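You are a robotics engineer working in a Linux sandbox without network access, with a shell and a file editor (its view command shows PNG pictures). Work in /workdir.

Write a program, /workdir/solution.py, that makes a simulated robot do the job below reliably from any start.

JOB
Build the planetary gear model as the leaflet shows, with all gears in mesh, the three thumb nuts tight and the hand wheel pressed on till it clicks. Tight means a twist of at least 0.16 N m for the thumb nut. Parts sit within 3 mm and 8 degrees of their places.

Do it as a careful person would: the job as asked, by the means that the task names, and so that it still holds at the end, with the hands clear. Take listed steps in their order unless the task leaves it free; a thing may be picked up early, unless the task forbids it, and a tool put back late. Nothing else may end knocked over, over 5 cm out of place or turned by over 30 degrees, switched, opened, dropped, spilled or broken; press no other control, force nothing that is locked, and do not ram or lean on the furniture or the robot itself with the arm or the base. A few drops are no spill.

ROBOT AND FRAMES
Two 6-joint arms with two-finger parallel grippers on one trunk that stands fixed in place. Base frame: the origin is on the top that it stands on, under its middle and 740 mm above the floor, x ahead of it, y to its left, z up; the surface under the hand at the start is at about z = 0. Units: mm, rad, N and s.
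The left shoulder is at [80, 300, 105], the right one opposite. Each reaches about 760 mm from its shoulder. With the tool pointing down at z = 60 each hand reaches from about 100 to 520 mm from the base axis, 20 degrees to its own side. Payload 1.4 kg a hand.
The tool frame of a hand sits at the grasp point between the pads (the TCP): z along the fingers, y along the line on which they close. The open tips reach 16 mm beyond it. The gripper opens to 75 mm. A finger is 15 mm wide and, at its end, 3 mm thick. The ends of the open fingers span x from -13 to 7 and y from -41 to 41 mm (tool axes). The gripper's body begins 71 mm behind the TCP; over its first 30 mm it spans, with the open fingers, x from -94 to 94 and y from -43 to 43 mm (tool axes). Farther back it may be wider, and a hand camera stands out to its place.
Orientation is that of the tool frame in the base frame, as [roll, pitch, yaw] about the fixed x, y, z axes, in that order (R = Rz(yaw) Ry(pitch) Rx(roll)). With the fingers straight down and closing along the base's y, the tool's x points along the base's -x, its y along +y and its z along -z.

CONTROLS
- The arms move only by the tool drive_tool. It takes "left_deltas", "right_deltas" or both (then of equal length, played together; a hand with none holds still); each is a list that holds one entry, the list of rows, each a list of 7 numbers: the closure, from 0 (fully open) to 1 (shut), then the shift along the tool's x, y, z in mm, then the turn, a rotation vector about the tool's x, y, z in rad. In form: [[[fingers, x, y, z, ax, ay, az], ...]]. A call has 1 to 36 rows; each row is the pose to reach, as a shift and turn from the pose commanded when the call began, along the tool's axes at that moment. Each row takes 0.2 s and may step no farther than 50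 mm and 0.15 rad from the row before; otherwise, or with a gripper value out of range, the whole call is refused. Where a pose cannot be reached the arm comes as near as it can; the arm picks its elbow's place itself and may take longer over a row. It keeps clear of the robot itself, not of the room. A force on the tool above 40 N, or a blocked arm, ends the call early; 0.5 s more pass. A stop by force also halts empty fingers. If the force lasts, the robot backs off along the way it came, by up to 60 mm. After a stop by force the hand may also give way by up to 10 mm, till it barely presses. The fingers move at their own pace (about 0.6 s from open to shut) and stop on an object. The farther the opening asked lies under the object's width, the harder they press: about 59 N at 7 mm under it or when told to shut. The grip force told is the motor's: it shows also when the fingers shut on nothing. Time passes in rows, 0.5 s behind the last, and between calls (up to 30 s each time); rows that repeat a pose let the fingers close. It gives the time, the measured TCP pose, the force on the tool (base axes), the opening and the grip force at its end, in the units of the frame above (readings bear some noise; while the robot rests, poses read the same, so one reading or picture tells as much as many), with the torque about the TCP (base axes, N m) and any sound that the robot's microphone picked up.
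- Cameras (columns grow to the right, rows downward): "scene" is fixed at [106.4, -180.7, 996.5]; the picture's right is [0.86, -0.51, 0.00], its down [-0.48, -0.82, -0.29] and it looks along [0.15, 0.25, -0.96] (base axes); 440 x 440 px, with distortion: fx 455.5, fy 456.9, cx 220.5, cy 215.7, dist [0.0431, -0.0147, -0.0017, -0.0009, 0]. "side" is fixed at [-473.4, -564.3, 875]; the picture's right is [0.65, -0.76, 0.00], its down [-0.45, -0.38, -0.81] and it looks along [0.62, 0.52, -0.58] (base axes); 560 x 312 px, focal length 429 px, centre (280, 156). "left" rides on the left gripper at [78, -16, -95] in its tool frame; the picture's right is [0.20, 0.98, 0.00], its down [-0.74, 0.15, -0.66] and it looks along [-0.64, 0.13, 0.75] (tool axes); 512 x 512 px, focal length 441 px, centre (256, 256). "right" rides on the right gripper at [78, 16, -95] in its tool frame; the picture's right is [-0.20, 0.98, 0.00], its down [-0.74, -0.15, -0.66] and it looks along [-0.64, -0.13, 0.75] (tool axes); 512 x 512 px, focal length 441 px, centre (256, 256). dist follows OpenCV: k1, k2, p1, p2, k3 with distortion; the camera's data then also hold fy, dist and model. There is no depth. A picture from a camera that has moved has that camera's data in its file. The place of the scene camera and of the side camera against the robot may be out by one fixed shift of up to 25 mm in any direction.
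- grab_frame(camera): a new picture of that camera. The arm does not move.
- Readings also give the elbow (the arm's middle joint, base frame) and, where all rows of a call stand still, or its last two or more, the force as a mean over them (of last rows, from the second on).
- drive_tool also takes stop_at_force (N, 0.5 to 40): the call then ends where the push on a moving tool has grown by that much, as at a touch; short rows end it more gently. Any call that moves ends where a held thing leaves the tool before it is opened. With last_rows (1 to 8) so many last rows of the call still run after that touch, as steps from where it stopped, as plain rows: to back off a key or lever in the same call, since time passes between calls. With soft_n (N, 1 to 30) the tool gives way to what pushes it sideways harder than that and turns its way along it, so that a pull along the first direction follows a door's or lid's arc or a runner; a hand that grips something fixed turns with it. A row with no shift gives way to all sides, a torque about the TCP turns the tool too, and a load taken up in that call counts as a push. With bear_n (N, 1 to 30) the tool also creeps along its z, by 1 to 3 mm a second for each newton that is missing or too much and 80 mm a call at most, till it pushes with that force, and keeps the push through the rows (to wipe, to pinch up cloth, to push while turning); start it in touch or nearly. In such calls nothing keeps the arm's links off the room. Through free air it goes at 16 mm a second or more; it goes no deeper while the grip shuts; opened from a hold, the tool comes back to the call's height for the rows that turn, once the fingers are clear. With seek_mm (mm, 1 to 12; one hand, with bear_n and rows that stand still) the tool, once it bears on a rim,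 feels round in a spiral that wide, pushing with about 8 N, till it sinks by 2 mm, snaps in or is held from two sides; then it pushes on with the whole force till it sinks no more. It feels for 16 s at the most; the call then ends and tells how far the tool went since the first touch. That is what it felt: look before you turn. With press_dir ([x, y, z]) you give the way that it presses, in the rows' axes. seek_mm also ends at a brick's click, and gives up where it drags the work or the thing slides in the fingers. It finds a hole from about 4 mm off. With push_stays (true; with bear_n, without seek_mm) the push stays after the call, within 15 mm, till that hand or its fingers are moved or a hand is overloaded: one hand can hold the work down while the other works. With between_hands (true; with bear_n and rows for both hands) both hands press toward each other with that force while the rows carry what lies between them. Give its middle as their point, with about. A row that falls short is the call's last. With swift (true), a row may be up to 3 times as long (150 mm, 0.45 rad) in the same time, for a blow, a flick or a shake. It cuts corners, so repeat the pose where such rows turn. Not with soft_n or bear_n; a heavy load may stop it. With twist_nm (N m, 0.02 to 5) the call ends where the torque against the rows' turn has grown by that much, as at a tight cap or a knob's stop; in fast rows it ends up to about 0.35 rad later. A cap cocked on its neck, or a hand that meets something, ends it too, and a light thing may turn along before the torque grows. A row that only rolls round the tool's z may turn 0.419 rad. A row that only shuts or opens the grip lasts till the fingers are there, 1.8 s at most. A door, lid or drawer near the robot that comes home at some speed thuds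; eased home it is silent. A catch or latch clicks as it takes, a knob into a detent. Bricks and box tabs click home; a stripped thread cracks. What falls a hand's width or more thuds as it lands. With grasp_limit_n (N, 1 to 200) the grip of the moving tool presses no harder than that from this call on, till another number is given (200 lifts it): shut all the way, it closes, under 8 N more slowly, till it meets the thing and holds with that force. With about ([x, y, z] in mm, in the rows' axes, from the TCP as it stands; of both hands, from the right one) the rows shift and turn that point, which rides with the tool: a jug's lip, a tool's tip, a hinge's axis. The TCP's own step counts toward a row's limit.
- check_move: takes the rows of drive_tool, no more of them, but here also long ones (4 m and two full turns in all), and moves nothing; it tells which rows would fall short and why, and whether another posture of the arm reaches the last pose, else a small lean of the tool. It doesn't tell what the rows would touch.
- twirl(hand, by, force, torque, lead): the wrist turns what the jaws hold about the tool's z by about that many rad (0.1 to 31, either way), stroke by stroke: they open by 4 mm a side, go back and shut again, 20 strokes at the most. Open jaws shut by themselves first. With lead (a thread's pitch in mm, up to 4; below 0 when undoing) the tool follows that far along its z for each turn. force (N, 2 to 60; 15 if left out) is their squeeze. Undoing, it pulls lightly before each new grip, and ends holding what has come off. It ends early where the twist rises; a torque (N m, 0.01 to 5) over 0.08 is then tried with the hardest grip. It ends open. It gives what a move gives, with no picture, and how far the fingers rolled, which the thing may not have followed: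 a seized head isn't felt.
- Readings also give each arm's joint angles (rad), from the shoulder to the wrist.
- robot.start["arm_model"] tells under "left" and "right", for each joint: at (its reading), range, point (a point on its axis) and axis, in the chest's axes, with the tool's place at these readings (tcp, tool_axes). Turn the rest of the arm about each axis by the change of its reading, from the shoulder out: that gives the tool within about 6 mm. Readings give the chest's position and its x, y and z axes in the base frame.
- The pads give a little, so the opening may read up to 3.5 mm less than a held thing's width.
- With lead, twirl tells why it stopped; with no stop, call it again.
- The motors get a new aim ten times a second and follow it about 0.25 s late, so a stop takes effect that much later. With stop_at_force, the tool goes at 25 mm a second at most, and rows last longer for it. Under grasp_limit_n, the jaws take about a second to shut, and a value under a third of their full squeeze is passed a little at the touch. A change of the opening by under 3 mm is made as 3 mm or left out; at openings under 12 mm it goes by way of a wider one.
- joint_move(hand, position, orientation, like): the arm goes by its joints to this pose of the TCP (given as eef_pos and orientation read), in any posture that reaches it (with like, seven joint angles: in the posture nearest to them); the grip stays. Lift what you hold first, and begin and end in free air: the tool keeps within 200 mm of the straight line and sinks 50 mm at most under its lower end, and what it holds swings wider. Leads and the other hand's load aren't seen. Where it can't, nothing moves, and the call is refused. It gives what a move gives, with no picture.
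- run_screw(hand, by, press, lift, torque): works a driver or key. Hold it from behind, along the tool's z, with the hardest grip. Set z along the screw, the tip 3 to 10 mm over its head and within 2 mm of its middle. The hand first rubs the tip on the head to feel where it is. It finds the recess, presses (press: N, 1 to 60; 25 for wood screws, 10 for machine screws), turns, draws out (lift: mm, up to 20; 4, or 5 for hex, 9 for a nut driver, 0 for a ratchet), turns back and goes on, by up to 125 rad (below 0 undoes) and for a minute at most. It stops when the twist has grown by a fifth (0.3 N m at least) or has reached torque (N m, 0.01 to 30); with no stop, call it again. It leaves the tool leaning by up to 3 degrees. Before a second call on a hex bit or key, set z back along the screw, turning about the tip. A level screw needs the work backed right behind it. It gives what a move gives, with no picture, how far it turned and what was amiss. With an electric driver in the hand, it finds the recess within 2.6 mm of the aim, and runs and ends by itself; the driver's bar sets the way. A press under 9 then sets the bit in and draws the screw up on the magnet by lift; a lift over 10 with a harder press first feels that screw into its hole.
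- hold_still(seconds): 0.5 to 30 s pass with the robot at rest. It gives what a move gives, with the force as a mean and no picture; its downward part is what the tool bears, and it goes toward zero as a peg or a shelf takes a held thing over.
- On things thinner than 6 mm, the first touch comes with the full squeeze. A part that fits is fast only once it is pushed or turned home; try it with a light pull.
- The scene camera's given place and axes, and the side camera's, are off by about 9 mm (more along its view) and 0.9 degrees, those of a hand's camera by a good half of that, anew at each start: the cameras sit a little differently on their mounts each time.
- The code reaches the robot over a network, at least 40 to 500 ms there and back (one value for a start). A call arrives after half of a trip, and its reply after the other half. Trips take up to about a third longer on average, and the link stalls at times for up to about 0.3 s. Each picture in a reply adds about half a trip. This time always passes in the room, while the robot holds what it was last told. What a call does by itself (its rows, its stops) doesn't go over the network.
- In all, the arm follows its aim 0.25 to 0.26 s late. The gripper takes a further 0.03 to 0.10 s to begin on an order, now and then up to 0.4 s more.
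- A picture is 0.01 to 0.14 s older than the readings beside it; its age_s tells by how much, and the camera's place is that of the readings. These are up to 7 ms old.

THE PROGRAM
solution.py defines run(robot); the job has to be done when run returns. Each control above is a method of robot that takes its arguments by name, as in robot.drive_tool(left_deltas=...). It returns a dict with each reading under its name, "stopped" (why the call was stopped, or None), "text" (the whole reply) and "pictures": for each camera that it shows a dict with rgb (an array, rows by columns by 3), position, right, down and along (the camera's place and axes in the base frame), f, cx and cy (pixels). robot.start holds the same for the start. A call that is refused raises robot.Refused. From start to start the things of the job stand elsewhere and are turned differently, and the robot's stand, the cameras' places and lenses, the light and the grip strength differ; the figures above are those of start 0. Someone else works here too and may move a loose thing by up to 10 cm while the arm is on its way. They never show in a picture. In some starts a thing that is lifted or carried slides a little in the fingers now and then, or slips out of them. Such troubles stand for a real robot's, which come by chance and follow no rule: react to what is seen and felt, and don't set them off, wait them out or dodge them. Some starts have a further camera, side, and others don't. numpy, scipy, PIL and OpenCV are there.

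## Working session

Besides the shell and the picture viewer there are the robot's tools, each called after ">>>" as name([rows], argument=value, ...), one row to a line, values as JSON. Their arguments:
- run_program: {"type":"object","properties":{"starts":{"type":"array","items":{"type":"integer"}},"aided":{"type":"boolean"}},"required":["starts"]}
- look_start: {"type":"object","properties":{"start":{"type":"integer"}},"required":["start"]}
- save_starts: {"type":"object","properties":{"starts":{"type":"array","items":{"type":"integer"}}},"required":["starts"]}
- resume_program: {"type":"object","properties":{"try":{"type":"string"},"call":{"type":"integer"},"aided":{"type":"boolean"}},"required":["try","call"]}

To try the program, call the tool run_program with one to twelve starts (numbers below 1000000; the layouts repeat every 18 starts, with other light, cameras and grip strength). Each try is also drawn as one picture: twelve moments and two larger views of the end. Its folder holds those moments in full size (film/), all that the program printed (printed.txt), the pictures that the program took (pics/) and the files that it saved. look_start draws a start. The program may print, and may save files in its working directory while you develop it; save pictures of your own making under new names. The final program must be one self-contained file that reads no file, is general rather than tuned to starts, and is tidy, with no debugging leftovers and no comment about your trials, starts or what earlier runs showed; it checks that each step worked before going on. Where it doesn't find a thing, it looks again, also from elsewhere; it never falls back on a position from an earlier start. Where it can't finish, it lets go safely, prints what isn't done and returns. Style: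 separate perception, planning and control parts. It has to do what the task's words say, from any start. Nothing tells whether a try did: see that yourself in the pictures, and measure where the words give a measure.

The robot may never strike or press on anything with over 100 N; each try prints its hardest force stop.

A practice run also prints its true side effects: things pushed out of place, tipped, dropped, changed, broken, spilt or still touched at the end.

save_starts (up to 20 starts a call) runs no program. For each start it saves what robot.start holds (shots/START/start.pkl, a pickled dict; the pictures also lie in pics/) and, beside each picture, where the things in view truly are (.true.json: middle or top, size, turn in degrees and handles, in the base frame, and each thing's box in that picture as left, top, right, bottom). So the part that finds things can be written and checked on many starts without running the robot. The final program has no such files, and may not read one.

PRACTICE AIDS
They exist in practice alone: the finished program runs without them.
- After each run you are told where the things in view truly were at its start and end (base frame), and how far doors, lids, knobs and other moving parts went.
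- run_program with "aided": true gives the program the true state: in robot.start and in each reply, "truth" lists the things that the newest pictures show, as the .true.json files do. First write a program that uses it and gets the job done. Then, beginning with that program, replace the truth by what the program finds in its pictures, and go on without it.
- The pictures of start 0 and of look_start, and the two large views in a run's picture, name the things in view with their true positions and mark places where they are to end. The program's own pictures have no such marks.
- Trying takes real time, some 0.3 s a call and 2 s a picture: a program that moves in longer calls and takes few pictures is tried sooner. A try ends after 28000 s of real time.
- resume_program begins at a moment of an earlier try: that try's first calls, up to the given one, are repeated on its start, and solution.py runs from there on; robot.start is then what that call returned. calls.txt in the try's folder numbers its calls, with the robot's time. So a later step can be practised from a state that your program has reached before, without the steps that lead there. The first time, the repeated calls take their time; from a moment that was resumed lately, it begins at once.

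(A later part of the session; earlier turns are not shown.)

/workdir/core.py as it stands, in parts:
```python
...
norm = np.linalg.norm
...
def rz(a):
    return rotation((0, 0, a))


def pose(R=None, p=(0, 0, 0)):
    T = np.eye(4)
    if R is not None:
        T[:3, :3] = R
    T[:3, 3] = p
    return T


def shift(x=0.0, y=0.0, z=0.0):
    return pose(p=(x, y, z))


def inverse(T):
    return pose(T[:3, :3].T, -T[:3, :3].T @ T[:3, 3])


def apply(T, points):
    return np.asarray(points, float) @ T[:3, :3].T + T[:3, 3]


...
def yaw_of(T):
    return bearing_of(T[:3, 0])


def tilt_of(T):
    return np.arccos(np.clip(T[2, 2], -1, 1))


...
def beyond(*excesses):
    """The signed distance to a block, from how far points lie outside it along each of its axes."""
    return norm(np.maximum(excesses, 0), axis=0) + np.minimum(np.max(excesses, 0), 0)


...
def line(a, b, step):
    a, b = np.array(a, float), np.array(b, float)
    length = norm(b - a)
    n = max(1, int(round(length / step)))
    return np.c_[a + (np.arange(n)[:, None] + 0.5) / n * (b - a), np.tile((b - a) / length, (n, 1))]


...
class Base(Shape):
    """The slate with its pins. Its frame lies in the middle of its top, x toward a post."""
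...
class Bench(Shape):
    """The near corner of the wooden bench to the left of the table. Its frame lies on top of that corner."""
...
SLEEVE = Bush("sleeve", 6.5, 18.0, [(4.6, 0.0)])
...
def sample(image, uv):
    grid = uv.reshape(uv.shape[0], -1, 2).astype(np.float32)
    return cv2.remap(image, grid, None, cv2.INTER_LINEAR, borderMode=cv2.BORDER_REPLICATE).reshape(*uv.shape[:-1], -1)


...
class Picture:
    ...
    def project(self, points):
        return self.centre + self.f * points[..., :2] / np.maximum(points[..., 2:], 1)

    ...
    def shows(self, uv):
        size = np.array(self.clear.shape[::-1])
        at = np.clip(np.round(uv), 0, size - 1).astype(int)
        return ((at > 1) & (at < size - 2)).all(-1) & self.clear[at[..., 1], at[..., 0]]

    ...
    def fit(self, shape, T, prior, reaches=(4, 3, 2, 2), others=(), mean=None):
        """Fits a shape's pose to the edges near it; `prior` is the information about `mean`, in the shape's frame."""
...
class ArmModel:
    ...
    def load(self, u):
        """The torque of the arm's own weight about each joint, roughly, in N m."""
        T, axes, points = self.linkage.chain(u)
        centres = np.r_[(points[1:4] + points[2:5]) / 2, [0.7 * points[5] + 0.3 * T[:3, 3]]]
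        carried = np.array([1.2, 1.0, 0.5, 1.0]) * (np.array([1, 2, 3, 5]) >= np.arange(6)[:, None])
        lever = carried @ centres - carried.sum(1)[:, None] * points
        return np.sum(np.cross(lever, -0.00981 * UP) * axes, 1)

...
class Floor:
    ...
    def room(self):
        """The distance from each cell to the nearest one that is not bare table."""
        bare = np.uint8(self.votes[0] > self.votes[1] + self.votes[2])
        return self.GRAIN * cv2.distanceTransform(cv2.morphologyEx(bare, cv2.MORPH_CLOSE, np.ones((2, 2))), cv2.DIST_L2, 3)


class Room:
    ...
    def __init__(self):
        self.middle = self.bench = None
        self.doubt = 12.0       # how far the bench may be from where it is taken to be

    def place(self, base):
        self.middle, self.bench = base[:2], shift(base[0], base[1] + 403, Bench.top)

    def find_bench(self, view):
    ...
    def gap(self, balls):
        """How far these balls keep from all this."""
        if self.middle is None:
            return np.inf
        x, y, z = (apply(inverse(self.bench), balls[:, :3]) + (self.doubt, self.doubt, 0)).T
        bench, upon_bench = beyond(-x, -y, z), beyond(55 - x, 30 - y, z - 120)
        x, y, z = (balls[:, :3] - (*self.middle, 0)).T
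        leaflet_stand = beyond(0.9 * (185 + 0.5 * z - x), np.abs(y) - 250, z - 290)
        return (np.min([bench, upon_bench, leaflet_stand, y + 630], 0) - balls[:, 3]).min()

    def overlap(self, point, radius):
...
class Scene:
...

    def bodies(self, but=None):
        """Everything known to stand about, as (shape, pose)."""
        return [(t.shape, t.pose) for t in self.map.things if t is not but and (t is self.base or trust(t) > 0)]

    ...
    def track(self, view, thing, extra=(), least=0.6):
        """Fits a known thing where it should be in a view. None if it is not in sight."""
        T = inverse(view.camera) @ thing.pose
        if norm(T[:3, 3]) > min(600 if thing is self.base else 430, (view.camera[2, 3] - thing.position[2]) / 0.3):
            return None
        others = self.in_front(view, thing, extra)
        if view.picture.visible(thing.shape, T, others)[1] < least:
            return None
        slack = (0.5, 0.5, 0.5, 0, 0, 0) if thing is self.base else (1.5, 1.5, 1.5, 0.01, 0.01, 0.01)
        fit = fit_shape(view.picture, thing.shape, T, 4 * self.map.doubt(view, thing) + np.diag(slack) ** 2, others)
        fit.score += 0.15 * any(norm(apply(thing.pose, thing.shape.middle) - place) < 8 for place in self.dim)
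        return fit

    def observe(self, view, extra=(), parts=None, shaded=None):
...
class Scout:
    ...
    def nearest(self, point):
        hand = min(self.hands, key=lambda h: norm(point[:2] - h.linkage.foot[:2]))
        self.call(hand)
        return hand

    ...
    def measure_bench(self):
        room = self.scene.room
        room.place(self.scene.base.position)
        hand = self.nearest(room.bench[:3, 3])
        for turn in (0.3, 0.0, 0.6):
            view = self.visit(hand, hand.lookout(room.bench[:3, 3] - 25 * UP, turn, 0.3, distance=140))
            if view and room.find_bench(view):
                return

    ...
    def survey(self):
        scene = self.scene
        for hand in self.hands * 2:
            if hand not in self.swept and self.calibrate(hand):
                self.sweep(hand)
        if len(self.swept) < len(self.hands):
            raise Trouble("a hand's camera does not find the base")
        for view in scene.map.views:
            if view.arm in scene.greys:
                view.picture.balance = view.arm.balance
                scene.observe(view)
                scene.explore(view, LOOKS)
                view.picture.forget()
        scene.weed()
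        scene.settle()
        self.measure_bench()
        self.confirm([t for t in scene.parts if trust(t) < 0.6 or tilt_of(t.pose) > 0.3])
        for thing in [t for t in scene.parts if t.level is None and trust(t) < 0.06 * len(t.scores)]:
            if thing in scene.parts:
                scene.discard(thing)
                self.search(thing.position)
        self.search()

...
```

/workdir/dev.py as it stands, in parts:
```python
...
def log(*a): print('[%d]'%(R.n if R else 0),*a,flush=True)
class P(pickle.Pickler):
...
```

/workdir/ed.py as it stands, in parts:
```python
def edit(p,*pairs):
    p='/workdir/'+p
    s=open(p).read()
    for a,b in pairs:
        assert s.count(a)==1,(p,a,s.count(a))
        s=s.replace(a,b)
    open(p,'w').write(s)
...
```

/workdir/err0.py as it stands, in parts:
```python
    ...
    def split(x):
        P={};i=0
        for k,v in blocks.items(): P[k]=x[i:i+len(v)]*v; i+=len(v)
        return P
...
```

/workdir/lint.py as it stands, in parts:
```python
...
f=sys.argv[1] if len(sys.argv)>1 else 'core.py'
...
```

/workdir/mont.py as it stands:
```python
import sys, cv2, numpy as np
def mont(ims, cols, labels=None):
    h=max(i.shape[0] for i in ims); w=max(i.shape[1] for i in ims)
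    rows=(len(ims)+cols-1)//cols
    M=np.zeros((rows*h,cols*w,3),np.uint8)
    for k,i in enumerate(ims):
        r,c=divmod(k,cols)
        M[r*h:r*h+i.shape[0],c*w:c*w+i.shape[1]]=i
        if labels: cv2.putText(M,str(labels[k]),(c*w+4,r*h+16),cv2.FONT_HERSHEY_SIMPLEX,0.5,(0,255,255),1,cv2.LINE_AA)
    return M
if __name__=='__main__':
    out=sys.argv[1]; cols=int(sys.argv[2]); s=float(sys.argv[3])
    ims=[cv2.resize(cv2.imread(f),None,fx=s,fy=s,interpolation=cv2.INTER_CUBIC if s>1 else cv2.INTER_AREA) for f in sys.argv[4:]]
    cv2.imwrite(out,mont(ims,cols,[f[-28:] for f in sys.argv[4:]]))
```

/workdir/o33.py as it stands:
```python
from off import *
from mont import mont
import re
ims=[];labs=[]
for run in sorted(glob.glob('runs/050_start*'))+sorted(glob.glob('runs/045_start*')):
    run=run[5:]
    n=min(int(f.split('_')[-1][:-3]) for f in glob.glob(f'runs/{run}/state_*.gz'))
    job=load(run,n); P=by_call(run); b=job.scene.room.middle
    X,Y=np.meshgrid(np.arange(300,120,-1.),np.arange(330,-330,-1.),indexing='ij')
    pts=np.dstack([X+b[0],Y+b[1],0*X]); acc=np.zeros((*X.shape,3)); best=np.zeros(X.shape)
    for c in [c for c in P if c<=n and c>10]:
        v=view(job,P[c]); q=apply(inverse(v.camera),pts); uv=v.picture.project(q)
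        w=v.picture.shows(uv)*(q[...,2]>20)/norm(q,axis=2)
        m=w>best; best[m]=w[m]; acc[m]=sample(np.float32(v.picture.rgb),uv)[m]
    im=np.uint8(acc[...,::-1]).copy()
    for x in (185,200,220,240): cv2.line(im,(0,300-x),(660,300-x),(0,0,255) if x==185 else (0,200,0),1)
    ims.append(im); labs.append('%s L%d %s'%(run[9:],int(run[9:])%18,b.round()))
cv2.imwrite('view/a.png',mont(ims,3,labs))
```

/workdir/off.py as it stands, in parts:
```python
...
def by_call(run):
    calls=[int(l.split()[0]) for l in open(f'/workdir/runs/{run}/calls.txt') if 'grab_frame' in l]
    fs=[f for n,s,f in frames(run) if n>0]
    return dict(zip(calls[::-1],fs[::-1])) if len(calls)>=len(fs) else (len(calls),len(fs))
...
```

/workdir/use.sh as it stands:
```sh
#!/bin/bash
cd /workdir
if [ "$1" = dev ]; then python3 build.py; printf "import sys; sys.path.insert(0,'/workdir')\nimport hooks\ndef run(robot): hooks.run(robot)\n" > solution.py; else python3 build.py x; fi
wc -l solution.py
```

```bash
cd /workdir && cat src/30*.py
```

```text
# ======================================================================
# Perception: edges in pictures, and shapes fitted to them
# ======================================================================

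def sample(image, uv):
    grid = uv.reshape(uv.shape[0], -1, 2).astype(np.float32)
    return cv2.remap(image, grid, None, cv2.INTER_LINEAR, borderMode=cv2.BORDER_REPLICATE).reshape(*uv.shape[:-1], -1)


def oriented_edges(image, where):
    """Twelve maps of how plain an edge is, from 0 to 255; the normal of map k points at k * 15 degrees."""
    gx, gy = (cv2.Scharr(image, -1, *d, scale=1 / 32) for d in ((1, 0), (0, 1)))
    xx, xy, yy = (cv2.transform(a * b, np.full((1, 3), 1 / 3)) for a, b in ((gx, gx), (gx, gy), (gy, gy)))
    gain = where / (cv2.blur(image.mean(2), (3, 3)) + 25)
    maps = np.empty((12, *xx.shape), np.uint8)
    for k in range(6):
        c, s, _ = np.float32(ray(k * PI / 12))
        across = np.maximum(c * c * xx + 2 * c * s * xy + s * s * yy, 0)
        excess = np.sqrt(across) - np.sqrt(np.maximum(xx + yy - across, 0))
        for index, sign in ((k, 1), (k + 6, -1)):
            grade = np.maximum(sign * excess - 0.5, 0) * gain
            maps[index] = 255 * grade / (grade + 0.05)
    return maps


def facing_of(angle):
    return np.round(angle * 12 / PI).astype(int) % 12


def smeared(maps, blur):
    reach = cv2.getStructuringElement(cv2.MORPH_ELLIPSE, (2 * (blur // 2) + 1,) * 2)
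    return np.array([cv2.GaussianBlur(cv2.dilate(m, reach), (0, 0), 0.6 * blur) for m in maps])


@dataclass
class Fit:
    """A shape fitted to a picture. The edges' cost of a twist x from `pose` is x'Hx - 2b'x."""
    pose: np.ndarray        # in the camera's frame
    H: np.ndarray
    b: np.ndarray
    score: float            # how well the visible outline lies on edges, 0 to 1
    seen: float             # the share of the outline that is in view


class Picture:
    def __init__(self, frame, balance=1.0):
        self.frame, self.rgb, self.f = frame, frame["rgb"], frame["f"]
        self.centre = np.array([frame["cx"], frame["cy"]]) - 0.5
        axes = np.stack([frame["right"], frame["down"], frame["along"]], 1)
        self.reported = pose(Rotation.from_matrix(axes).as_matrix(), frame["position"])
        self.clear = np.ones(self.rgb.shape[:2], bool)
        self.balance, self.maps = balance, {}

    @cached_property
    def image(self):
        return cv2.GaussianBlur(np.float32(self.rgb * self.balance), (0, 0), 0.6)

    @cached_property
    def slopes(self):
        return [cv2.Scharr(self.image, -1, *d, scale=1 / 32) for d in ((1, 0), (0, 1))]

    @cached_property
    def light(self):
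        return cv2.GaussianBlur(self.image.mean(2), (0, 0), 2)

    def forget(self):
        """Frees the memory that the derived images take."""
        self.maps = {}
        for name in ("image", "slopes", "light"):
            self.__dict__.pop(name, None)

    def project(self, points):
        return self.centre + self.f * points[..., :2] / np.maximum(points[..., 2:], 1)

    def mask_gripper(self, mount, opening):
        pieces = [[(x, y, z) for x in (8, -60) for y in (-60, 60) for z in (-64, -85)]]
        for side in (1, -1):
            pieces += [on_finger(p, side, opening) for p in (FINGER[1:6], np.r_[FINGER[[0, 1, 5, 6, 7]], FINGER_ROOT])]
        mask = np.zeros(self.clear.shape, np.uint8)
        for piece in pieces:
            cv2.fillConvexPoly(mask, cv2.convexHull(np.round(self.project(apply(inverse(mount), piece))).astype(np.int32)), 1)
        self.clear = cv2.dilate(mask, np.ones((7, 7), np.uint8)) == 0

    def shows(self, uv):
        size = np.array(self.clear.shape[::-1])
        at = np.clip(np.round(uv), 0, size - 1).astype(int)
        return ((at > 1) & (at < size - 2)).all(-1) & self.clear[at[..., 1], at[..., 0]]

    def trace(self, T, edges):
        """Edges as points in the camera's frame, their pixels and their normals in the picture."""
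        points = apply(T, edges[:, :3])
        uv = self.project(points)
        t = self.project(points + 0.1 * edges[:, 3:] @ T[:3, :3].T) - uv
        return points, uv, t[:, ::-1] * (-1, 1) / (norm(t, axis=1)[:, None] + 1e-9)

    def contrast(self, uv, normal, along=(0.0,), dark=False):
        """Strength of the edges with these normals at these pixels: raw, and graded from 0 to 1.

        With `dark`, only edges count whose darker side is the one the normal points to."""
        tangent = normal[..., ::-1] * (-1, 1)
        gx, gy = (np.mean([sample(g, uv + k * tangent) for k in along], 0) for g in self.slopes)
        across, aslant = (np.sqrt(np.mean((gx * d[..., :1] + gy * d[..., 1:]) ** 2, -1)) for d in (normal, tangent))
        grade = np.maximum(across - aslant - 0.4, 0) / (sample(self.light, uv)[..., 0] + 25)
        if dark:
            grade *= np.sum(gx * normal[..., :1] + gy * normal[..., 1:], -1) < 0
        return across, grade / (grade + 0.04) * self.shows(uv)

    def nearest_edges(self, uv, normal, reach, dark):
        """For each pixel, the offset along its normal to the likeliest edge, and that edge's grade."""
        steps = np.arange(-reach - 0.5, reach + 0.51, 0.5)
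        raw, grade = self.contrast(uv[:, None] + steps[:, None] * normal[:, None], normal[:, None], (-1, 0, 1), dark)
        a, b, c = raw[:, :-2], raw[:, 1:-1], raw[:, 2:]
        grade = grade[:, 1:-1] * ((b >= a) & (b > c))
        offset = steps[1:-1] + np.clip(0.25 * (a - c) / np.minimum(a - 2 * b + c, -1e-6), -0.5, 0.5)
        best = np.arange(len(uv)), np.argmax(grade * np.exp(-(offset / reach) ** 2), 1)
        return offset[best], grade[best]

    def visible(self, shape, T, others=(), spacing=3.0, slop=1.0):
        """The edges of a shape at T that should be in view, and their share of its outline."""
        eye = inverse(T)[:3, 3]
        edges = shape.outline(eye, spacing * norm(eye) / self.f)
        points = apply(T, edges[:, :3])
        keep = self.shows(self.project(points)) & (points[:, 2] > 20)
        for other, place in others:
            back = inverse(place)
            keep &= ~other.hides(apply(back, points), back[:3, 3], slop)
        return edges[keep], keep.mean() if len(keep) else 0.0

    def sensitivity(self, T, edges, points, normal):
        """How far each edge moves along its normal, in pixels, for a twist of the shape."""
        g = self.f / points[:, 2:] * np.c_[normal, -np.sum(normal * points[:, :2], 1) / points[:, 2]] @ T[:3, :3]
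        return np.c_[g, np.cross(edges[:, :3], g)]

    def edge_maps(self, blur):
        if blur not in self.maps:
            self.maps[blur] = smeared(self.edge_maps(0), blur) if blur else oriented_edges(self.image, self.clear)
        return self.maps[blur]

    def match(self, uv, normal, blur):
        """How well each of many outlines lies on edges with these normals, from 0 to 1."""
        at = np.clip(np.round(uv), 0, self.clear.shape[0] - 1).astype(int)
        return self.edge_maps(blur)[facing_of(bearing_of(normal.T)), at[..., 1], at[..., 0]].mean(1) / 255

    def slide(self, shape, T, reach, others):
        """Shifts a shape across the line of sight to where it meets most edges. Gives the score and the pose."""
        edges, seen = self.visible(shape, T, others, spacing=5.0)
        if seen < 0.5:
            return 0.0, T
        _, uv, normal = self.trace(T, edges)
        shifts = np.stack(np.meshgrid(*[np.linspace(-reach, reach, 15)] * 2), -1).reshape(-1, 2)
        scores = self.match(uv + shifts[:, None] * self.f / T[2, 3], normal, 2)
        return scores.max(), shift(*shifts[scores.argmax()]) @ T

    def search(self, shape, T, covariance, others=(), count=400):
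        """The pose near T at which a shape meets most edges, found by a shrinking random search."""
        edges = self.visible(shape, T, others)[0]
        if len(edges) < 6:
            return T
        edges = edges[np.linspace(0, len(edges) - 1, min(len(edges), 140)).astype(int)]
        points, _, normal = self.trace(T, edges)
        J = self.sensitivity(T, edges, points, normal)
        stiffness, prior = J.T @ J / len(J), np.linalg.inv(covariance)
        spread = np.sqrt(np.trace(stiffness @ covariance))
        random = np.random.default_rng(0)
        x = random.standard_normal((3 * count, 6)) @ np.linalg.cholesky(covariance).T
        for blur in [b for b in (6, 6, 4, 4) if b < 0.6 * spread] + [2, 2, 1, 1]:
            turned = np.einsum("kij,nj->kni", Rotation.from_rotvec(x[:, 3:]).as_matrix(), edges[:, :3], optimize=True)
            score = self.match(self.project(apply(T, turned + x[:, None, :3])), normal, blur) - 0.003 * np.sum(x @ prior * x, 1)
            best = x[np.argsort(-score)[:count // 16]]
            stride = np.linalg.cholesky(np.linalg.inv(stiffness / (0.4 * blur) ** 2 + 4 * prior))
            x = np.r_[best, np.repeat(best, 16, 0) + random.standard_normal((16 * len(best), 6)) @ stride.T]
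        return T @ from_twist(best[0])

    def fit(self, shape, T, prior, reaches=(4, 3, 2, 2), others=(), mean=None):
        """Fits a shape's pose to the edges near it; `prior` is the information about `mean`, in the shape's frame."""
        mean = T if mean is None else mean
        for reach in reaches:
            edges, seen = self.visible(shape, T, others)
            if len(edges) < 6:
                return Fit(T, np.zeros((6, 6)), np.zeros(6), 0.0, 0.0)
            points, uv, normal = self.trace(T, edges)
            offset, grade = self.nearest_edges(uv, normal, reach, shape.dark)
            J = self.sensitivity(T, edges, points, normal)
            x, away, scale = np.zeros(6), to_twist(inverse(mean) @ T), max(0.6, 0.3 * reach)
            for _ in range(4):
                weight = grade / (1 + ((offset - J @ x) / scale) ** 2) ** 2 / scale ** 2
                H, b = J.T @ (J * weight[:, None]), J.T @ (weight * offset)
                x = np.linalg.solve(H + prior, b - prior @ away)
            T = T @ from_twist(x)
        score = np.mean(grade * np.exp(-0.5 * ((offset - J @ x) / 0.8) ** 2))
        return Fit(T, H, b - H @ x, score / shape.plainness(inverse(T)[:3, 3]), seen)


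def nominal_mount(side):
    """Where a hand's camera is meant to sit, in the tool's frame."""
    s = 1 if side == "left" else -1
    right, along = np.array([0.203 * s, 0.979, 0]), np.array([-0.643, 0.1333 * s, 0.754])
    return pose(Rotation.from_matrix(np.stack([right, np.cross(along, right), along], 1)).as_matrix(), (77.8, -16 * s, -94.5))


def measure_mount(pictures, side, opening):
    """Where the camera really sits, from the outline of the dark fingers in its pictures."""
    picture = Picture({**pictures[0].frame, "rgb": np.mean([p.rgb for p in pictures], 0)})
    fingers, nominal = Fingers(opening), inverse(nominal_mount(side))
    steps = np.arange(-50.0, 51, 2)
    shifts = np.array(list(itertools.product(steps, steps)))
    light = np.log(picture.image.mean(2) + 15)
    back = adjoint(nominal)
    prior = back.T @ information(5, 5, 5, 0.006, 0.006, 0.006) @ back
    fits = []
    for depth in (-8, 0, 8):
        T = shift(z=depth) @ nominal
        _, uv, normal = picture.trace(T, picture.visible(fingers, T, spacing=8)[0])
        outside, inside = (sample(light, uv[:, None] + shifts + k * normal[:, None]) for k in (-5, 5))
        T = shift(*shifts[np.tanh(2 * (outside - inside)).mean(0).argmax()] * 130 / picture.f) @ T
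        fits.append(picture.fit(fingers, T, prior, (10, 7, 5, 4, 3, 2, 2), mean=nominal))
    return inverse(max(fits, key=lambda f: f.score).pose)


class Ground:
    """A picture laid flat on a level plane, to search it for the faces of parts."""
    RANGE = 480.0

    def __init__(self, picture, camera, z, grain):
        self.z, self.grain = z, grain
        corners = np.array([(u, v, 1.0) for u in (-0.58, 0.58) for v in (-0.58, 0, 0.58)]) @ camera[:3, :3].T
        corners *= ((camera[2, 3] - z) / np.maximum(-corners[:, 2], 0.05))[:, None]
        corners = camera[:2, 3] + corners[:, :2] * np.minimum(1, self.RANGE / norm(corners, axis=1))[:, None]
        self.origin = corners.min(0) - 30
        x, y = (np.arange(a, b, grain, np.float32) for a, b in zip(self.origin, corners.max(0) + 30))
        back = np.float32(inverse(camera) @ shift(z=z))[:3].T
        points = x[:, None] * back[0] + y[:, None, None] * back[1] + back[3]
        uv = picture.project(points)
        self.shown = (picture.shows(uv) & (points[..., 2] > 20) & (norm(points, axis=2) < self.RANGE)).astype(np.uint8)
        self.rgb = sample(cv2.GaussianBlur(picture.image, (0, 0), 0.6 * grain), uv)
        self.grades = oriented_edges(self.rgb, self.shown)

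    def total(self, maps, offsets):
        """The mean of these maps, each read at its offset from every cell."""
        cells = np.round(offsets / self.grain).astype(int)
        h, w = self.shown.shape
        out = np.zeros((h, w), np.uint16)
        for source, (i, j) in zip(maps, cells):
            if abs(i) < w and abs(j) < h:
                out[max(-j, 0):h - max(j, 0), max(-i, 0):w - max(i, 0)] += source[max(j, 0):h + min(j, 0), max(i, 0):w + min(i, 0)]
        return out / np.float32(len(cells))

    def search(self, edges, spots, colour, turns, blur, least, count):
        """Poses of the best matches to a face that has these edges, and this colour at these spots."""
        grades = smeared(self.grades, blur)
        colour = np.uint8(255 * colour(self.rgb)) * self.shown
        best, which = np.zeros((2, *self.shown.shape), np.float32)
        for turn in turns:
            R = rz(turn).T
            facing = facing_of(bearing_of(edges[:, 3:].T) + turn + PI / 2)
            at = (edges[:, :3] @ R)[:, :2]
            if turn == turns[0] or len(turns) > 4:
                shown = np.maximum(self.total([self.shown] * len(at), at), 0.65)
                tint = self.total([colour] * len(spots), (spots @ R)[:, :2]) / shown / 255
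            score = self.total([grades[k] for k in facing], at) / shown / 255 * np.minimum(tint, 1)
            which[score > best] = turn
            best = np.maximum(best, score)
        found = []
        while len(found) < count and best.max() > least:
            j, i = np.unravel_index(best.argmax(), best.shape)
            found.append(pose(rz(which[j, i]), (*(self.origin + self.grain * np.array([i, j])), self.z)))
            cv2.circle(best, (int(i), int(j)), int(min(np.abs(edges[:, :2]).max(), 30) / self.grain) + 1, 0, -1)
        return found


def ramp(x, low, high):
    return np.clip((x - low) / (high - low), 0, 1)


def find_base(picture, camera, base, loose, others=()):
    """The best fit of the base anywhere in a picture, or None. `loose` allows for an uncalibrated camera."""
    ground = Ground(picture, camera, base.levels[0], 3.0)
    bright = np.percentile(ground.rgb.max(2)[ground.shown > 0], 75)

    def slate(rgb):
        return ramp(rgb.max(2) / bright, 1.0, 0.72) * ramp(rgb.min(2) / (rgb.max(2) + 8), 0.5, 0.65)

    square = repeated(line((75, -70, 0), (75, 70, 0), 16), 4)
    spots = np.r_[square[::2, :3] * 0.8, square[1::3, :3] * 0.5]
    prior = information(12, 12, 12, 0.05, 0.05, 0.06) if loose else information(8, 8, 2, 0.01, 0.01, 0.06)
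    fits = []
    for T in ground.search(square, spots, slate, np.arange(0, PI / 2, PI / 36), 3 if loose else 2, 0.1, 2):
        for k in range(4):
            start = inverse(camera) @ T @ pose(rz(k * PI / 2))
            start = picture.search(base, start, np.linalg.inv(prior), others)
            fits.append(picture.fit(base, start, prior, (5, 4, 3, 2, 2), others))
    best = max(fits, key=lambda f: f.score * min(f.seen, 0.6), default=None)
    return best if best and best.score > (0.45 if loose else 0.38) and best.seen > 0.55 else None


def red(rgb):
    return ramp(rgb[..., 1] / (rgb[..., 0] + 1), 0.66, 0.45) * ramp(rgb[..., 0], 20, 40)


def yellow(rgb):
    return ramp((rgb[..., 1] - rgb[..., 2]) / (rgb[..., 0] + 10), 0.27, 0.42)


def white(rgb):
    return ramp(rgb[..., 2] / (rgb[..., 0] + 1), 0.55, 0.72) * ramp(rgb.min(-1), 50, 90)


def black(rgb):
    return ramp(rgb.max(-1), 85, 45) * ramp((rgb[..., 2] + 4) / (rgb[..., 0] + 4), 2.0, 1.4)


def blue(rgb):
    return ramp(rgb[..., 2] / (rgb[..., 0] + 10), 1.25, 1.7)


def amber(rgb):
    return np.maximum(yellow(rgb), ramp((rgb[..., 2] + 2) / (rgb[..., 1] + 2), 0.4, 0.27))


def brass(rgb):
    return np.maximum(amber(rgb), ramp(rgb[..., 0], 130, 200) * ramp(rgb[..., 2] / (rgb[..., 0] + 1), 1.02, 0.92))


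def any_colour(rgb):
    return np.ones(rgb.shape[:-1])


# For each part, the large ones first: the colour of its face, the radius of a circle there
# that has this colour, and the height at which to look for the face.
LOOKS = {RING: (blue, 62.0, 26), BRIDGE: (any_colour, 13.0, 26), WHEEL: (red, 14.0, 26), SUN: (red, 12.0, 12),
         PLANET: (yellow, 11.0, 12), BEARING: (red, 7.7, 20), NUT: (brass, 8.0, 20), SPACER: (white, 6.8, 12),
         SLEEVE: (black, 3.0, 20)}


def face_height(shape):
    return shape.face or shape.height


def steepness(T):
    """The sine of the angle at which the camera looks down on the face of a shape at T."""
    return inverse(T)[2, 3] / norm(T[:3, 3])


def side_colour(shape):
    return {NUT: amber, BEARING: white}.get(shape, LOOKS[shape][0])


def colour_match(picture, shape, T):
    """How well a shape at T (in the camera's frame) has its colour, from 0 to 1."""
    colour, radius, _ = LOOKS[shape]
    spots = arc(radius, face_height(shape) if steepness(T) > 0 else shape.foot, radius / 4)
    if abs(steepness(T)) < (0.92 if shape in (NUT, SLEEVE, SUN) else 0.25):
        *_, radius, bottom, top = max(shape.tubes(), key=lambda tube: tube[5] - tube[4])
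        colour, spots = side_colour(shape), arc(radius, (bottom + top) / 2, 1.0, bearing_of(inverse(T)[:3, 3]), 1.8)
    uv = picture.project(apply(T, spots[:, :3]))
    uv = uv[picture.shows(uv)]
    return float(colour(sample(picture.image, uv[None])).mean()) if len(uv) else 0.5


def fit_shape(picture, shape, T, covariance, others=(), shaded=False):
    """Fits a shape that is believed to be at T, with this covariance. Colours count unless it is in the hand's shade."""
    covariance = np.array(covariance)
    if not shape.period:
        covariance[5] = covariance[:, 5] = 0
        covariance[5, 5] = 1e-8
    start = picture.search(shape, T, covariance, others)
    fit = picture.fit(shape, start, np.linalg.inv(covariance), (3, 2, 2), others, T)
    if shape in LOOKS and not shaded and colour_match(picture, shape, fit.pose) < 0.4:
        fit.score *= 0.5
    return fit


def sighting_doubt(shape, T, tilt):
    """The covariance of a pose that comes from one picture: its distance is the least sure."""
    sight = T[:3, 3] @ T[:3, :3] / norm(T[:3, 3])
    own = np.diag([1.5, 1.5, 1.0, tilt, tilt, 0.1]) ** 2 + np.pad(40 * np.outer(sight, sight), (0, 3))
    return adjoint(shift(*shape.middle)) @ own @ adjoint(shift(*shape.middle)).T


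def fit_tumbled(picture, camera, shape, point, floor, others):
    """The best fit of a shape that rests any way up on a floor, and is seen in the direction of a point."""
    eye, starts = camera[:3, 3], []
    for R in shape.orientations():
        height = floor - shape.lowest(shape.centred(R, 0))
        T = shape.centred(R, eye + (point - eye) * (height - eye[2]) / (point[2] - eye[2]))
        starts.append(picture.slide(shape, inverse(camera) @ T, 4 + min(shape.radius, 25) / 4, others))
    starts = sorted(starts, key=lambda start: -start[0] * min(1.0, 0.5 + colour_match(picture, shape, start[1])))[:5]
    return max((fit_shape(picture, shape, T, sighting_doubt(shape, T, 0.15), others) for _, T in starts), key=lambda fit: fit.score)


def patches(picture, camera, shape, z):
    """Points at height z, in the directions of patches that have a shape's colour and about its size."""
    mask = cv2.morphologyEx(np.uint8((side_colour(shape)(picture.image) > 0.5) & picture.clear), cv2.MORPH_OPEN, np.ones((5, 5)))
    _, _, stats, centres = cv2.connectedComponentsWithStats(mask)
    for area, uv in zip(stats[1:, cv2.CC_STAT_AREA], centres[1:]):
        sight = camera[:3, :3] @ np.r_[(uv - picture.centre) / picture.f, 1]
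        depth = (camera[2, 3] - z) / max(-sight[2], 0.01)
        if depth * norm(sight) < 400 and 0.2 < area * (depth / picture.f / shape.radius) ** 2 / PI < 3:
            yield camera[:3, 3] + depth * sight


def fit_jointly(sights, shape, points):
    """The pose, with its middle at one of these close points, at which a shape meets most edges in several pictures.

    Each sight holds a picture, the world's pose in its camera's frame, and which points it shows. Gives a score and the pose."""
    best, middle = (0.0, None), points.mean(0)
    moves = [picture.project(apply(back, points)) - picture.project(apply(back, middle)) for picture, back, _ in sights]
    for R in shape.orientations():
        total = np.zeros(len(points))
        for (picture, back, shown), move in zip(sights, moves):
            T = back @ shape.centred(R, middle)
            _, uv, normal = picture.trace(T, shape.outline(inverse(T)[:3, 3], 2.5))
            total += shown * picture.match(uv + move[:, None], normal, 3)
        total /= 1 + sum(shown for *_, shown in sights)
        best = max(best, (total.max(), shape.centred(R, points[total.argmax()])), key=lambda item: item[0])
    return best


def detect(picture, camera, shapes, wanted, others=(), raised=0.0, tumbled=False):
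    """Finds parts of these shapes that `others` do not account for, at poses for which `wanted` holds.

    They are taken to be about upright unless `tumbled` is set."""
    grounds, found, others = {}, [], list(others)
    for shape in (s for s in LOOKS if s in shapes):
        colour, radius, z = LOOKS[shape]
        z, grain = z + raised, 2.0 if shape.radius > 21 else 1.25
        if (z, grain) not in grounds:
            grounds[z, grain] = Ground(picture, camera, z, grain)
        edges = shape.edges(1000 * UP, 1.0)
        edges = edges[np.abs(edges[:, 2] - face_height(shape) + 1) < 1.1]
        edges = edges[np.linspace(0, len(edges) - 1, 48).astype(int)]
        turns = np.arange(0, shape.period, PI / 24) if shape.period else [0.0]
        faces = grounds[z, grain].search(edges, arc(radius, 0, radius / 2)[:, :3], colour, turns, 2, 0.2, 7)
        starts = [(T @ shift(z=-face_height(shape)), k < 2) for k, T in enumerate(faces)]
        if tumbled:
            starts += [(shift(*p - shape.middle), True) for p in patches(picture, camera, shape, raised + 3 + shape.middle[2])]
        for T, likely in starts:
            start = inverse(camera) @ T
            if not wanted(shape, T) or picture.visible(shape, start, others, slop=2.5)[1] < 0.5:
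                continue
            fit = fit_shape(picture, shape, start, sighting_doubt(shape, start, 0.015), others)
            if fit.score < 0.66:
                other = (fit_tumbled(picture, camera, shape, apply(T, shape.middle), raised + 2, others) if tumbled and likely
                         else fit_shape(picture, shape, start, sighting_doubt(shape, start, 0.2), others))
                fit = other if other.score > fit.score + 0.08 else fit
            if fit.score > 0.5 and fit.seen > 0.6 and wanted(shape, camera @ fit.pose):
                found.append((shape, fit))
                others.append((shape, fit.pose))
    return found
```

```bash
cd /workdir && time python3 o33.py
```

```text
real	0m21.980s
user	0m22.220s
sys	0m0.627s
```

View /workdir/view/a.png

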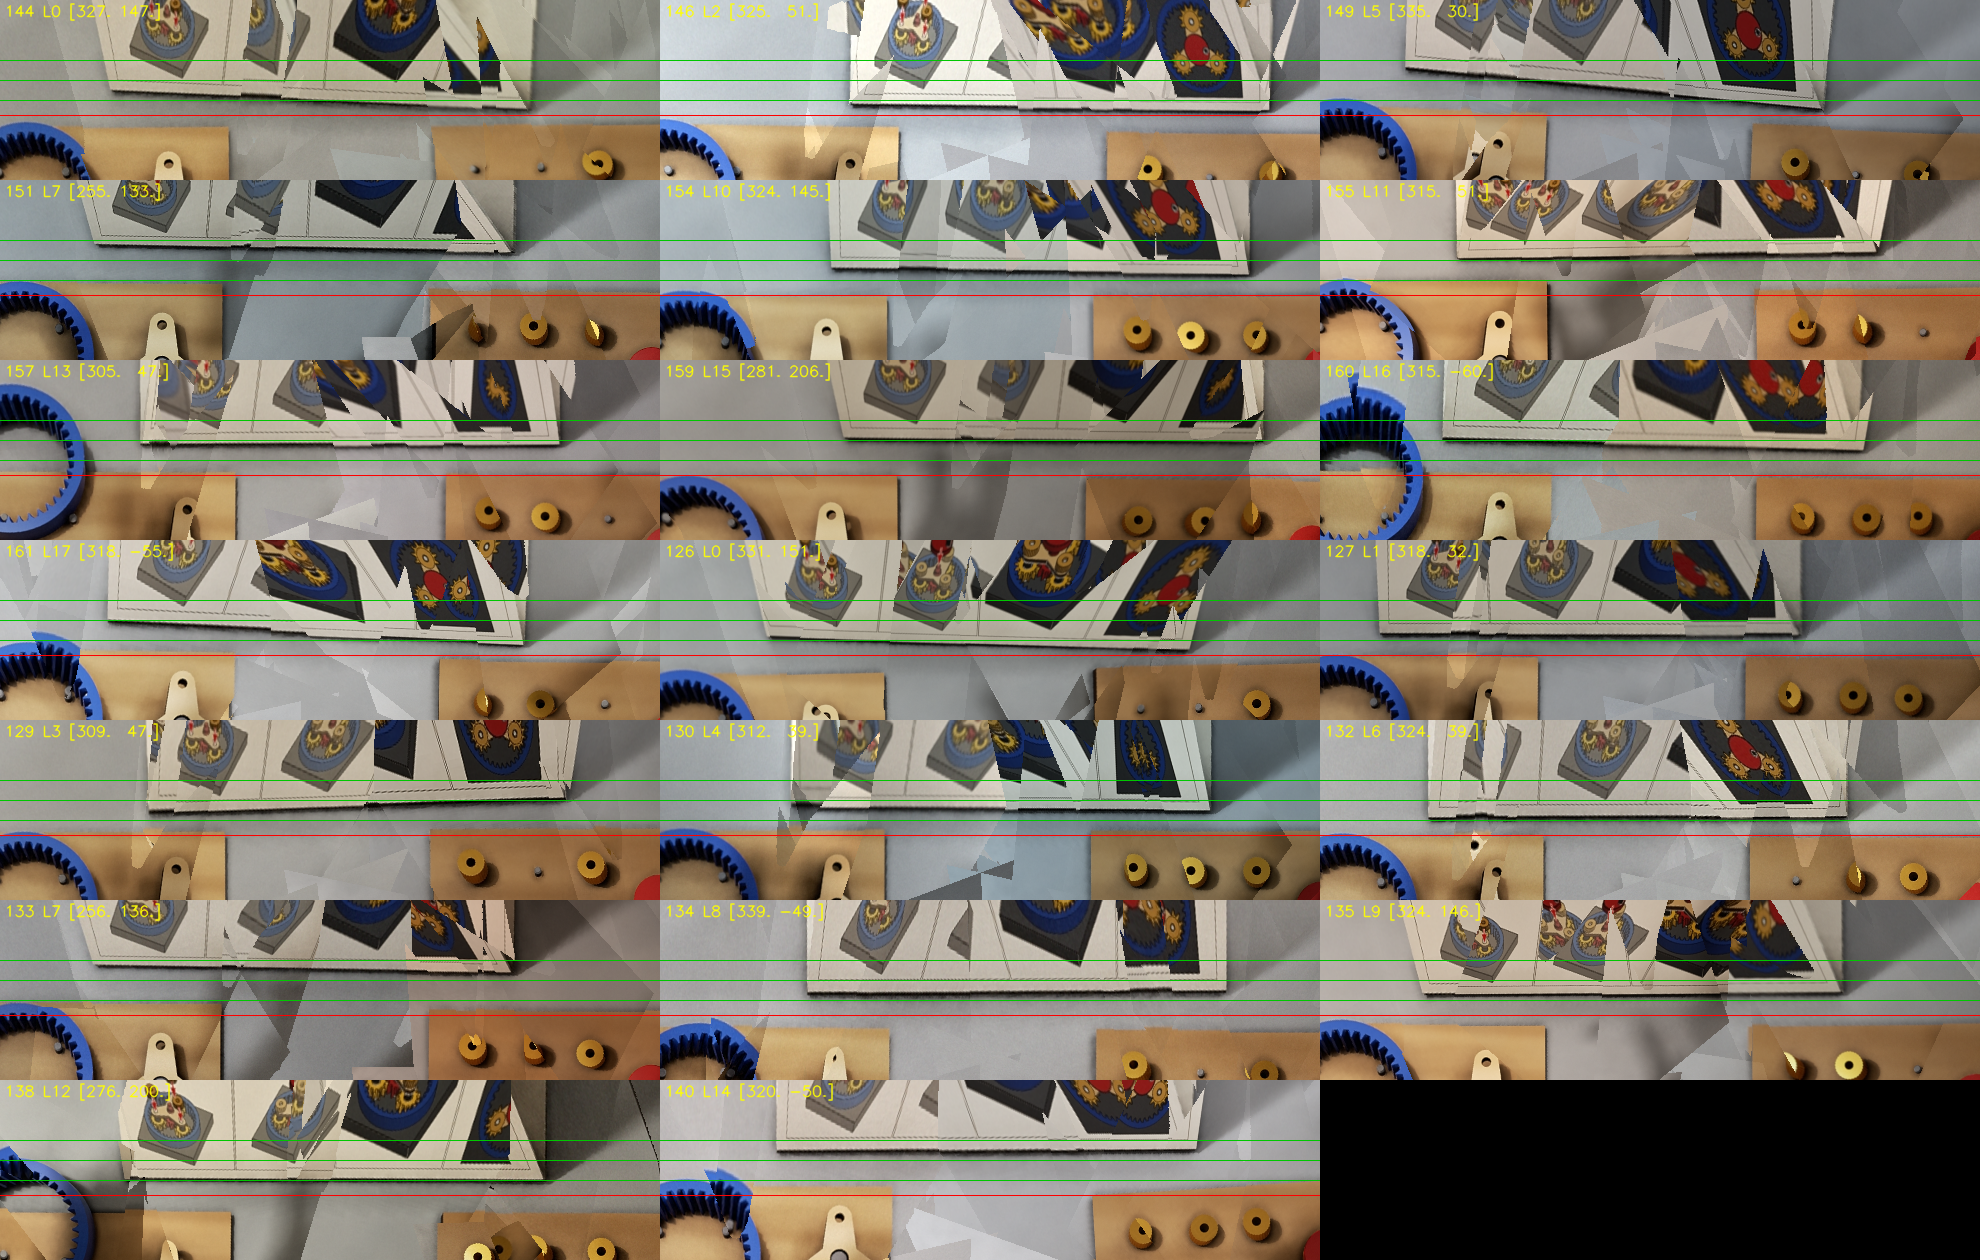

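```bash
cd /workdir && cp -r src old/src_0100 && cat > e1.py <<'EOF'
from ed import *
edit('src/45_scene.py',
('''        self.middle = self.bench = None
''','''        self.middle = self.bench = self.leaflet = None
'''),
('''        self.middle, self.bench = base[:2], shift(base[0], base[1] + 403, Bench.top)
''','''        self.middle, self.bench, self.leaflet = base[:2], shift(base[0], base[1] + 403, Bench.top), shift(base[0] + 185, base[1])

    def find_leaflet(self, views):
        """Measures where the leaflet stands, by the dark line along its foot."""
        lines = [pose(rz(turn), (*self.middle + (back, 0), 0)) for back in range(184, 256, 2) for turn in np.arange(-14, 15) / 100]
        beside = np.array([[(x, y, 0) for y in range(-180, 181, 12)] for x in (-6, 0, 6)], float)
        points, votes, count = np.array([apply(T, beside) for T in lines]), 0.0, 30
        for view in views:
            seen = apply(inverse(view.camera), points)
            uv = view.picture.project(seen)
            shown = (view.picture.shows(uv) & (seen[..., 2] > 20) & (norm(seen, axis=3) < 400)).all(1)
            before, on, behind = np.moveaxis(np.log(sample(view.picture.rgb, uv).mean(3) + 10), 1, 0)
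            votes, count = votes + np.sum(shown * np.clip(np.minimum(before, behind) - on, 0, 0.5), 1), count + shown.sum(1)
        if np.max(votes / count) > 0.1:
            self.leaflet = lines[np.argmax(votes / count)] @ shift(-3)
'''),
('''        x, y, z = (balls[:, :3] - (*self.middle, 0)).T
        leaflet_stand = beyond(0.9 * (185 + 0.5 * z - x), np.abs(y) - 250, z - 290)
        return (np.min([bench, upon_bench, leaflet_stand, y + 630], 0) - balls[:, 3]).min()
''','''        x, y, z = apply(inverse(self.leaflet), balls[:, :3]).T
        leaflet, wall = beyond(0.9 * (0.5 * z - x), np.abs(y) - 250, z - 290), balls[:, 1] - self.middle[1] + 630
        return (np.min([bench, upon_bench, leaflet, wall], 0) - balls[:, 3]).min()
'''),
('''        fit.score += 0.15 * any(norm(apply(thing.pose, thing.shape.middle) - place) < 8 for place in self.dim)
        return fit
''','''        fit.score += 0.15 * self.faint(thing)
        return fit

    def faint(self, thing):
        """Whether a part shows only faintly: at a dim place, or because it is black and lies in the slate's shadow."""
        middle = apply(thing.pose, thing.shape.middle)
        *across, z = np.abs(apply(inverse(self.base.pose), middle)) * (1, 1, 1)
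        in_shadow = thing.shape is SLEEVE and tilt_of(thing.pose) > 1 and Base.radius < max(across) < Base.radius + 25
        return in_shadow or any(norm(middle - place) < 8 for place in self.dim)
'''))
edit('src/45_scene.py',('''        *across, z = np.abs(apply(inverse(self.base.pose), middle)) * (1, 1, 1)
        in_shadow = thing.shape is SLEEVE and tilt_of(thing.pose) > 1 and Base.radius < max(across) < Base.radius + 25
''','''        in_shadow = thing.shape is SLEEVE and np.sin(tilt_of(thing.pose)) > 0.9 and 3 < self.off_slate(middle) < 25
'''),
('''    def bodies(self, but=None):''','''    def off_slate(self, points):
        """How far points lie beside the slate, seen from above."""
        return np.abs(apply(inverse(self.base.pose), points)[..., :2]).max(-1) - Base.radius

    def bodies(self, but=None):'''))
edit('src/70_survey.py',
('''        room.place(self.scene.base.position)
        hand = self.nearest(room.bench[:3, 3])''','''        hand = self.nearest(room.bench[:3, 3])'''),
('''        for view in scene.map.views:
            if view.arm in scene.greys:
''','''        scene.room.place(scene.base.position)
        scene.room.find_leaflet([view for view in scene.map.views if view.arm in scene.greys])
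        for view in scene.map.views:
            if view.arm in scene.greys:
'''))
EOF
python3 e1.py && ./use.sh dev && python3 lint.py; cat > o35.py <<'EOF'
from off import *
from mont import mont
import core
ims=[];labs=[]
for run in sorted(glob.glob('runs/050_start*'))+sorted(glob.glob('runs/045_start*')):
    run=run[5:]
    n=min(int(f.split('_')[-1][:-3]) for f in glob.glob(f'runs/{run}/state_*.gz'))
    job=load(run,n); P=by_call(run); room=job.scene.room; b=room.middle
    V=[view(job,P[c]) for c in P if 10<c<=n]
    room.leaflet=shift(b[0]+185,b[1]); t=time.time(); room.find_leaflet(V)
    X,Y=np.meshgrid(np.arange(270,160,-1.),np.arange(330,-330,-1.),indexing='ij')
    pts=np.dstack([X+b[0],Y+b[1],0*X]); acc=np.zeros((*X.shape,3)); best=np.zeros(X.shape)
    print(run,'%.1f %.2f'%(room.leaflet[0,3]-b[0],yaw_of(room.leaflet)),'%.1fs'%(time.time()-t))
    for v in V:
        q=apply(inverse(v.camera),pts); uv=v.picture.project(q)
        w=v.picture.shows(uv)*(q[...,2]>20)/norm(q,axis=2)
        m=w>best; best[m]=w[m]; acc[m]=sample(np.float32(v.picture.rgb),uv)[m]
    im=np.uint8(acc[...,::-1]).copy()
    e=apply(room.leaflet,np.array([[0,-250,0],[0,250,0.]]))[:,:2]-b
    cv2.line(im,*[(int(330-p[1]),int(270-p[0])) for p in e],(0,0,255),1)
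    ims.append(im); labs.append(run[9:])
cv2.imwrite('view/a.png',mont(ims,3,labs))
EOF
sed -i 's/        if np.max(votes \/ count) > 0.1:/        print("score",np.max(votes\/count).round(2),np.sort(votes\/count)[-60].round(2),end=" ")\n&/' core.py; python3 o35.py; ./use.sh dev
```

```text
3 solution.py
unused globals set()
unknown attrs {'Refused', 'hold_still', 'start', 'drive_tool', '__dict__', 'grab_frame'}
unused attrs {'y', 'k'}
long lines []
score 0.32 0.1 050_start144 195.0 -0.05 0.6s
score 0.37 0.11 050_start146 189.0 -0.02 0.7s
score 0.32 0.09 050_start149 203.0 -0.11 0.5s
score 0.33 0.1 050_start151 227.0 -0.02 0.4s
score 0.38 0.12 050_start154 205.0 -0.01 1.0s
score 0.38 0.1 050_start155 221.0 0.01 0.6s
score 0.38 0.12 050_start157 211.0 0.00 0.6s
score 0.36 0.12 050_start159 217.0 -0.01 0.6s
score 0.38 0.11 050_start160 211.0 -0.03 0.5s
score 0.32 0.11 050_start161 203.0 -0.05 0.5s
score 0.42 0.11 045_start126 191.0 -0.03 0.7s
score 0.29 0.1 045_start127 201.0 0.00 0.7s
score 0.31 0.09 045_start129 209.0 0.05 0.5s
score 0.41 0.13 045_start130 207.0 0.00 0.6s
score 0.36 0.11 045_start132 199.0 0.00 0.5s
score 0.4 0.11 045_start133 227.0 -0.02 0.5s
score 0.34 0.11 045_start134 205.0 0.01 0.7s
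score 0.41 0.11 045_start135 203.0 0.01 0.6s
score 0.4 0.11 045_start138 197.0 -0.01 0.5s
score 0.35 0.11 045_start140 225.0 0.01 0.5s
3 solution.py
```

View /workdir/view/a.png

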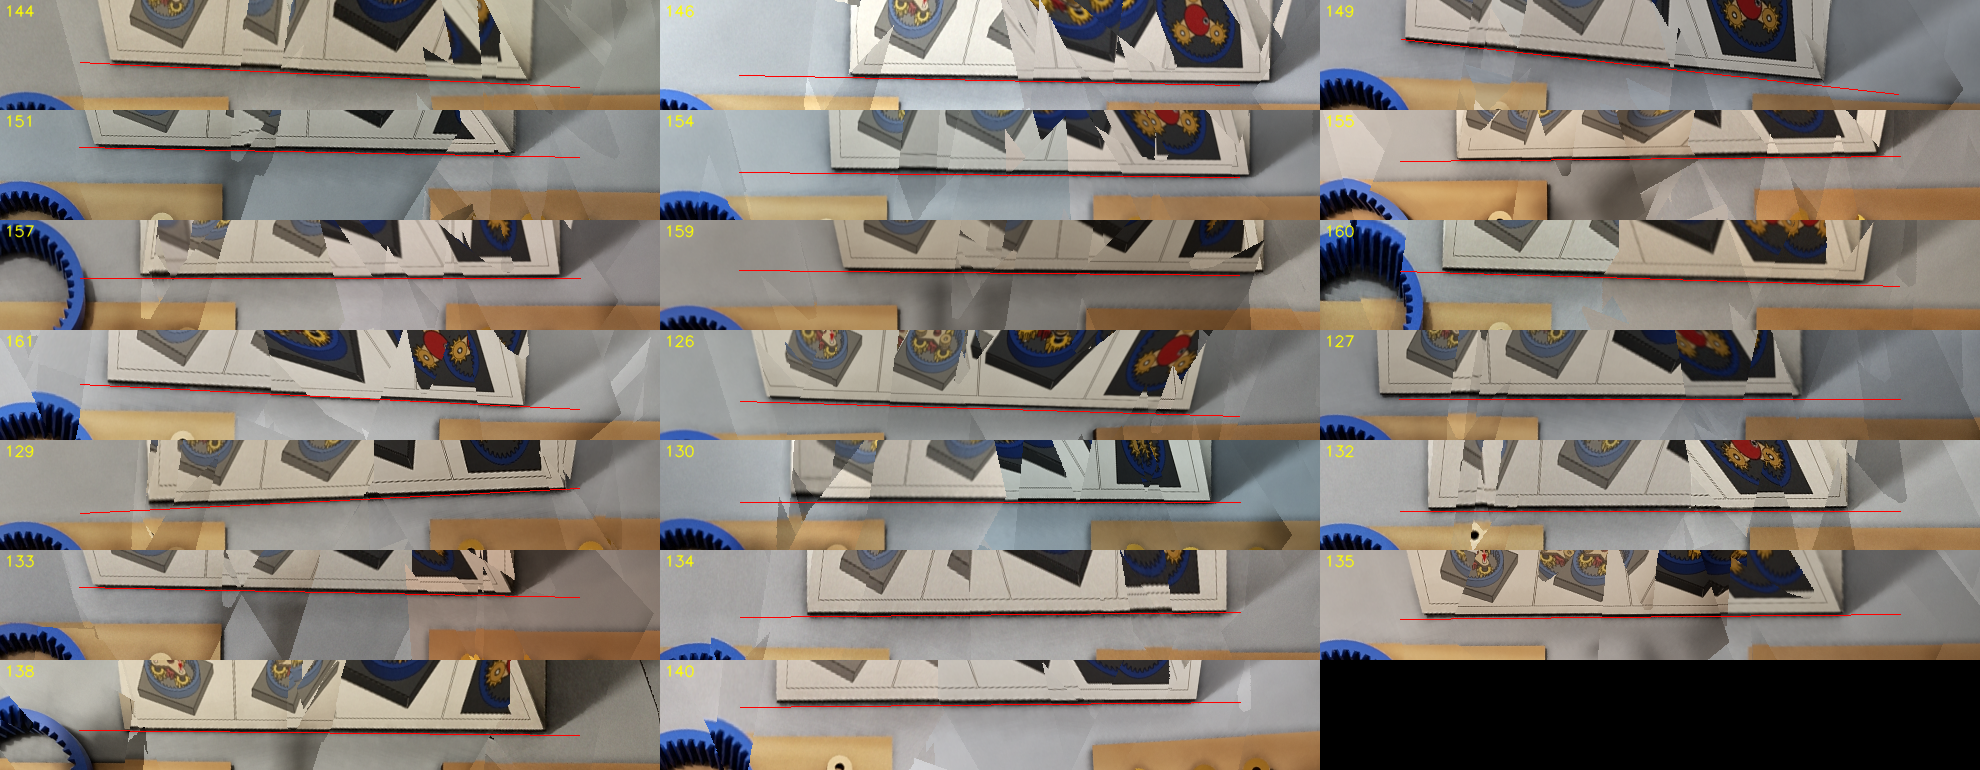

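```bash
cd /workdir && grep -il leaflet shots/*/*.json shots/*/pics/*.json 2>/dev/null | head -3; cat > o36.py <<'EOF'
from off import *
from mont import mont
run='050_start154'
n=min(int(f.split('_')[-1][:-3]) for f in glob.glob(f'runs/{run}/state_*.gz'))
job=load(run,n); P=by_call(run); room=job.scene.room; b=room.middle
V=[view(job,P[c]) for c in P if 10<c<=n]
room.find_leaflet(V); L=room.leaflet@shift(3)
# photo-consistency on planes of several slopes
for s in (0.2,0.3,0.35,0.4,0.45,0.5,0.55,0.6,0.7):
    Z,Y=np.meshgrid(np.arange(90,10,-1.),np.arange(180,-180,-1.),indexing='ij'); pts=apply(L,np.dstack([s*Z,Y,Z])); A=[];W=[]
    for v in V:
        q=apply(inverse(v.camera),pts); uv=v.picture.project(q); w=v.picture.shows(uv)*(q[...,2]>20)*(norm(q,axis=2)<450)
        g=np.log(sample(np.float32(v.picture.rgb),uv).mean(2)+15); g=cv2.GaussianBlur(g,(0,0),1.5)-cv2.GaussianBlur(g,(0,0),8)
        A.append(g*w);W.append(w)
    A=np.array(A);W=np.array(W); c=W.sum(0); m=c>1
    print(s,((A.sum(0)**2-(A**2).sum(0))[m].sum()/((c-1)*(A**2).sum(0))[m].sum()).round(3),m.mean().round(2))
EOF
python3 o36.py
```

```text
0.2 0.588 0.95
0.3 0.721 0.93
0.35 0.777 0.92
0.4 0.82 0.88
0.45 0.839 0.86
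0.5 0.82 0.84
0.55 0.769 0.82
0.6 0.71 0.8
0.7 0.61 0.76
```

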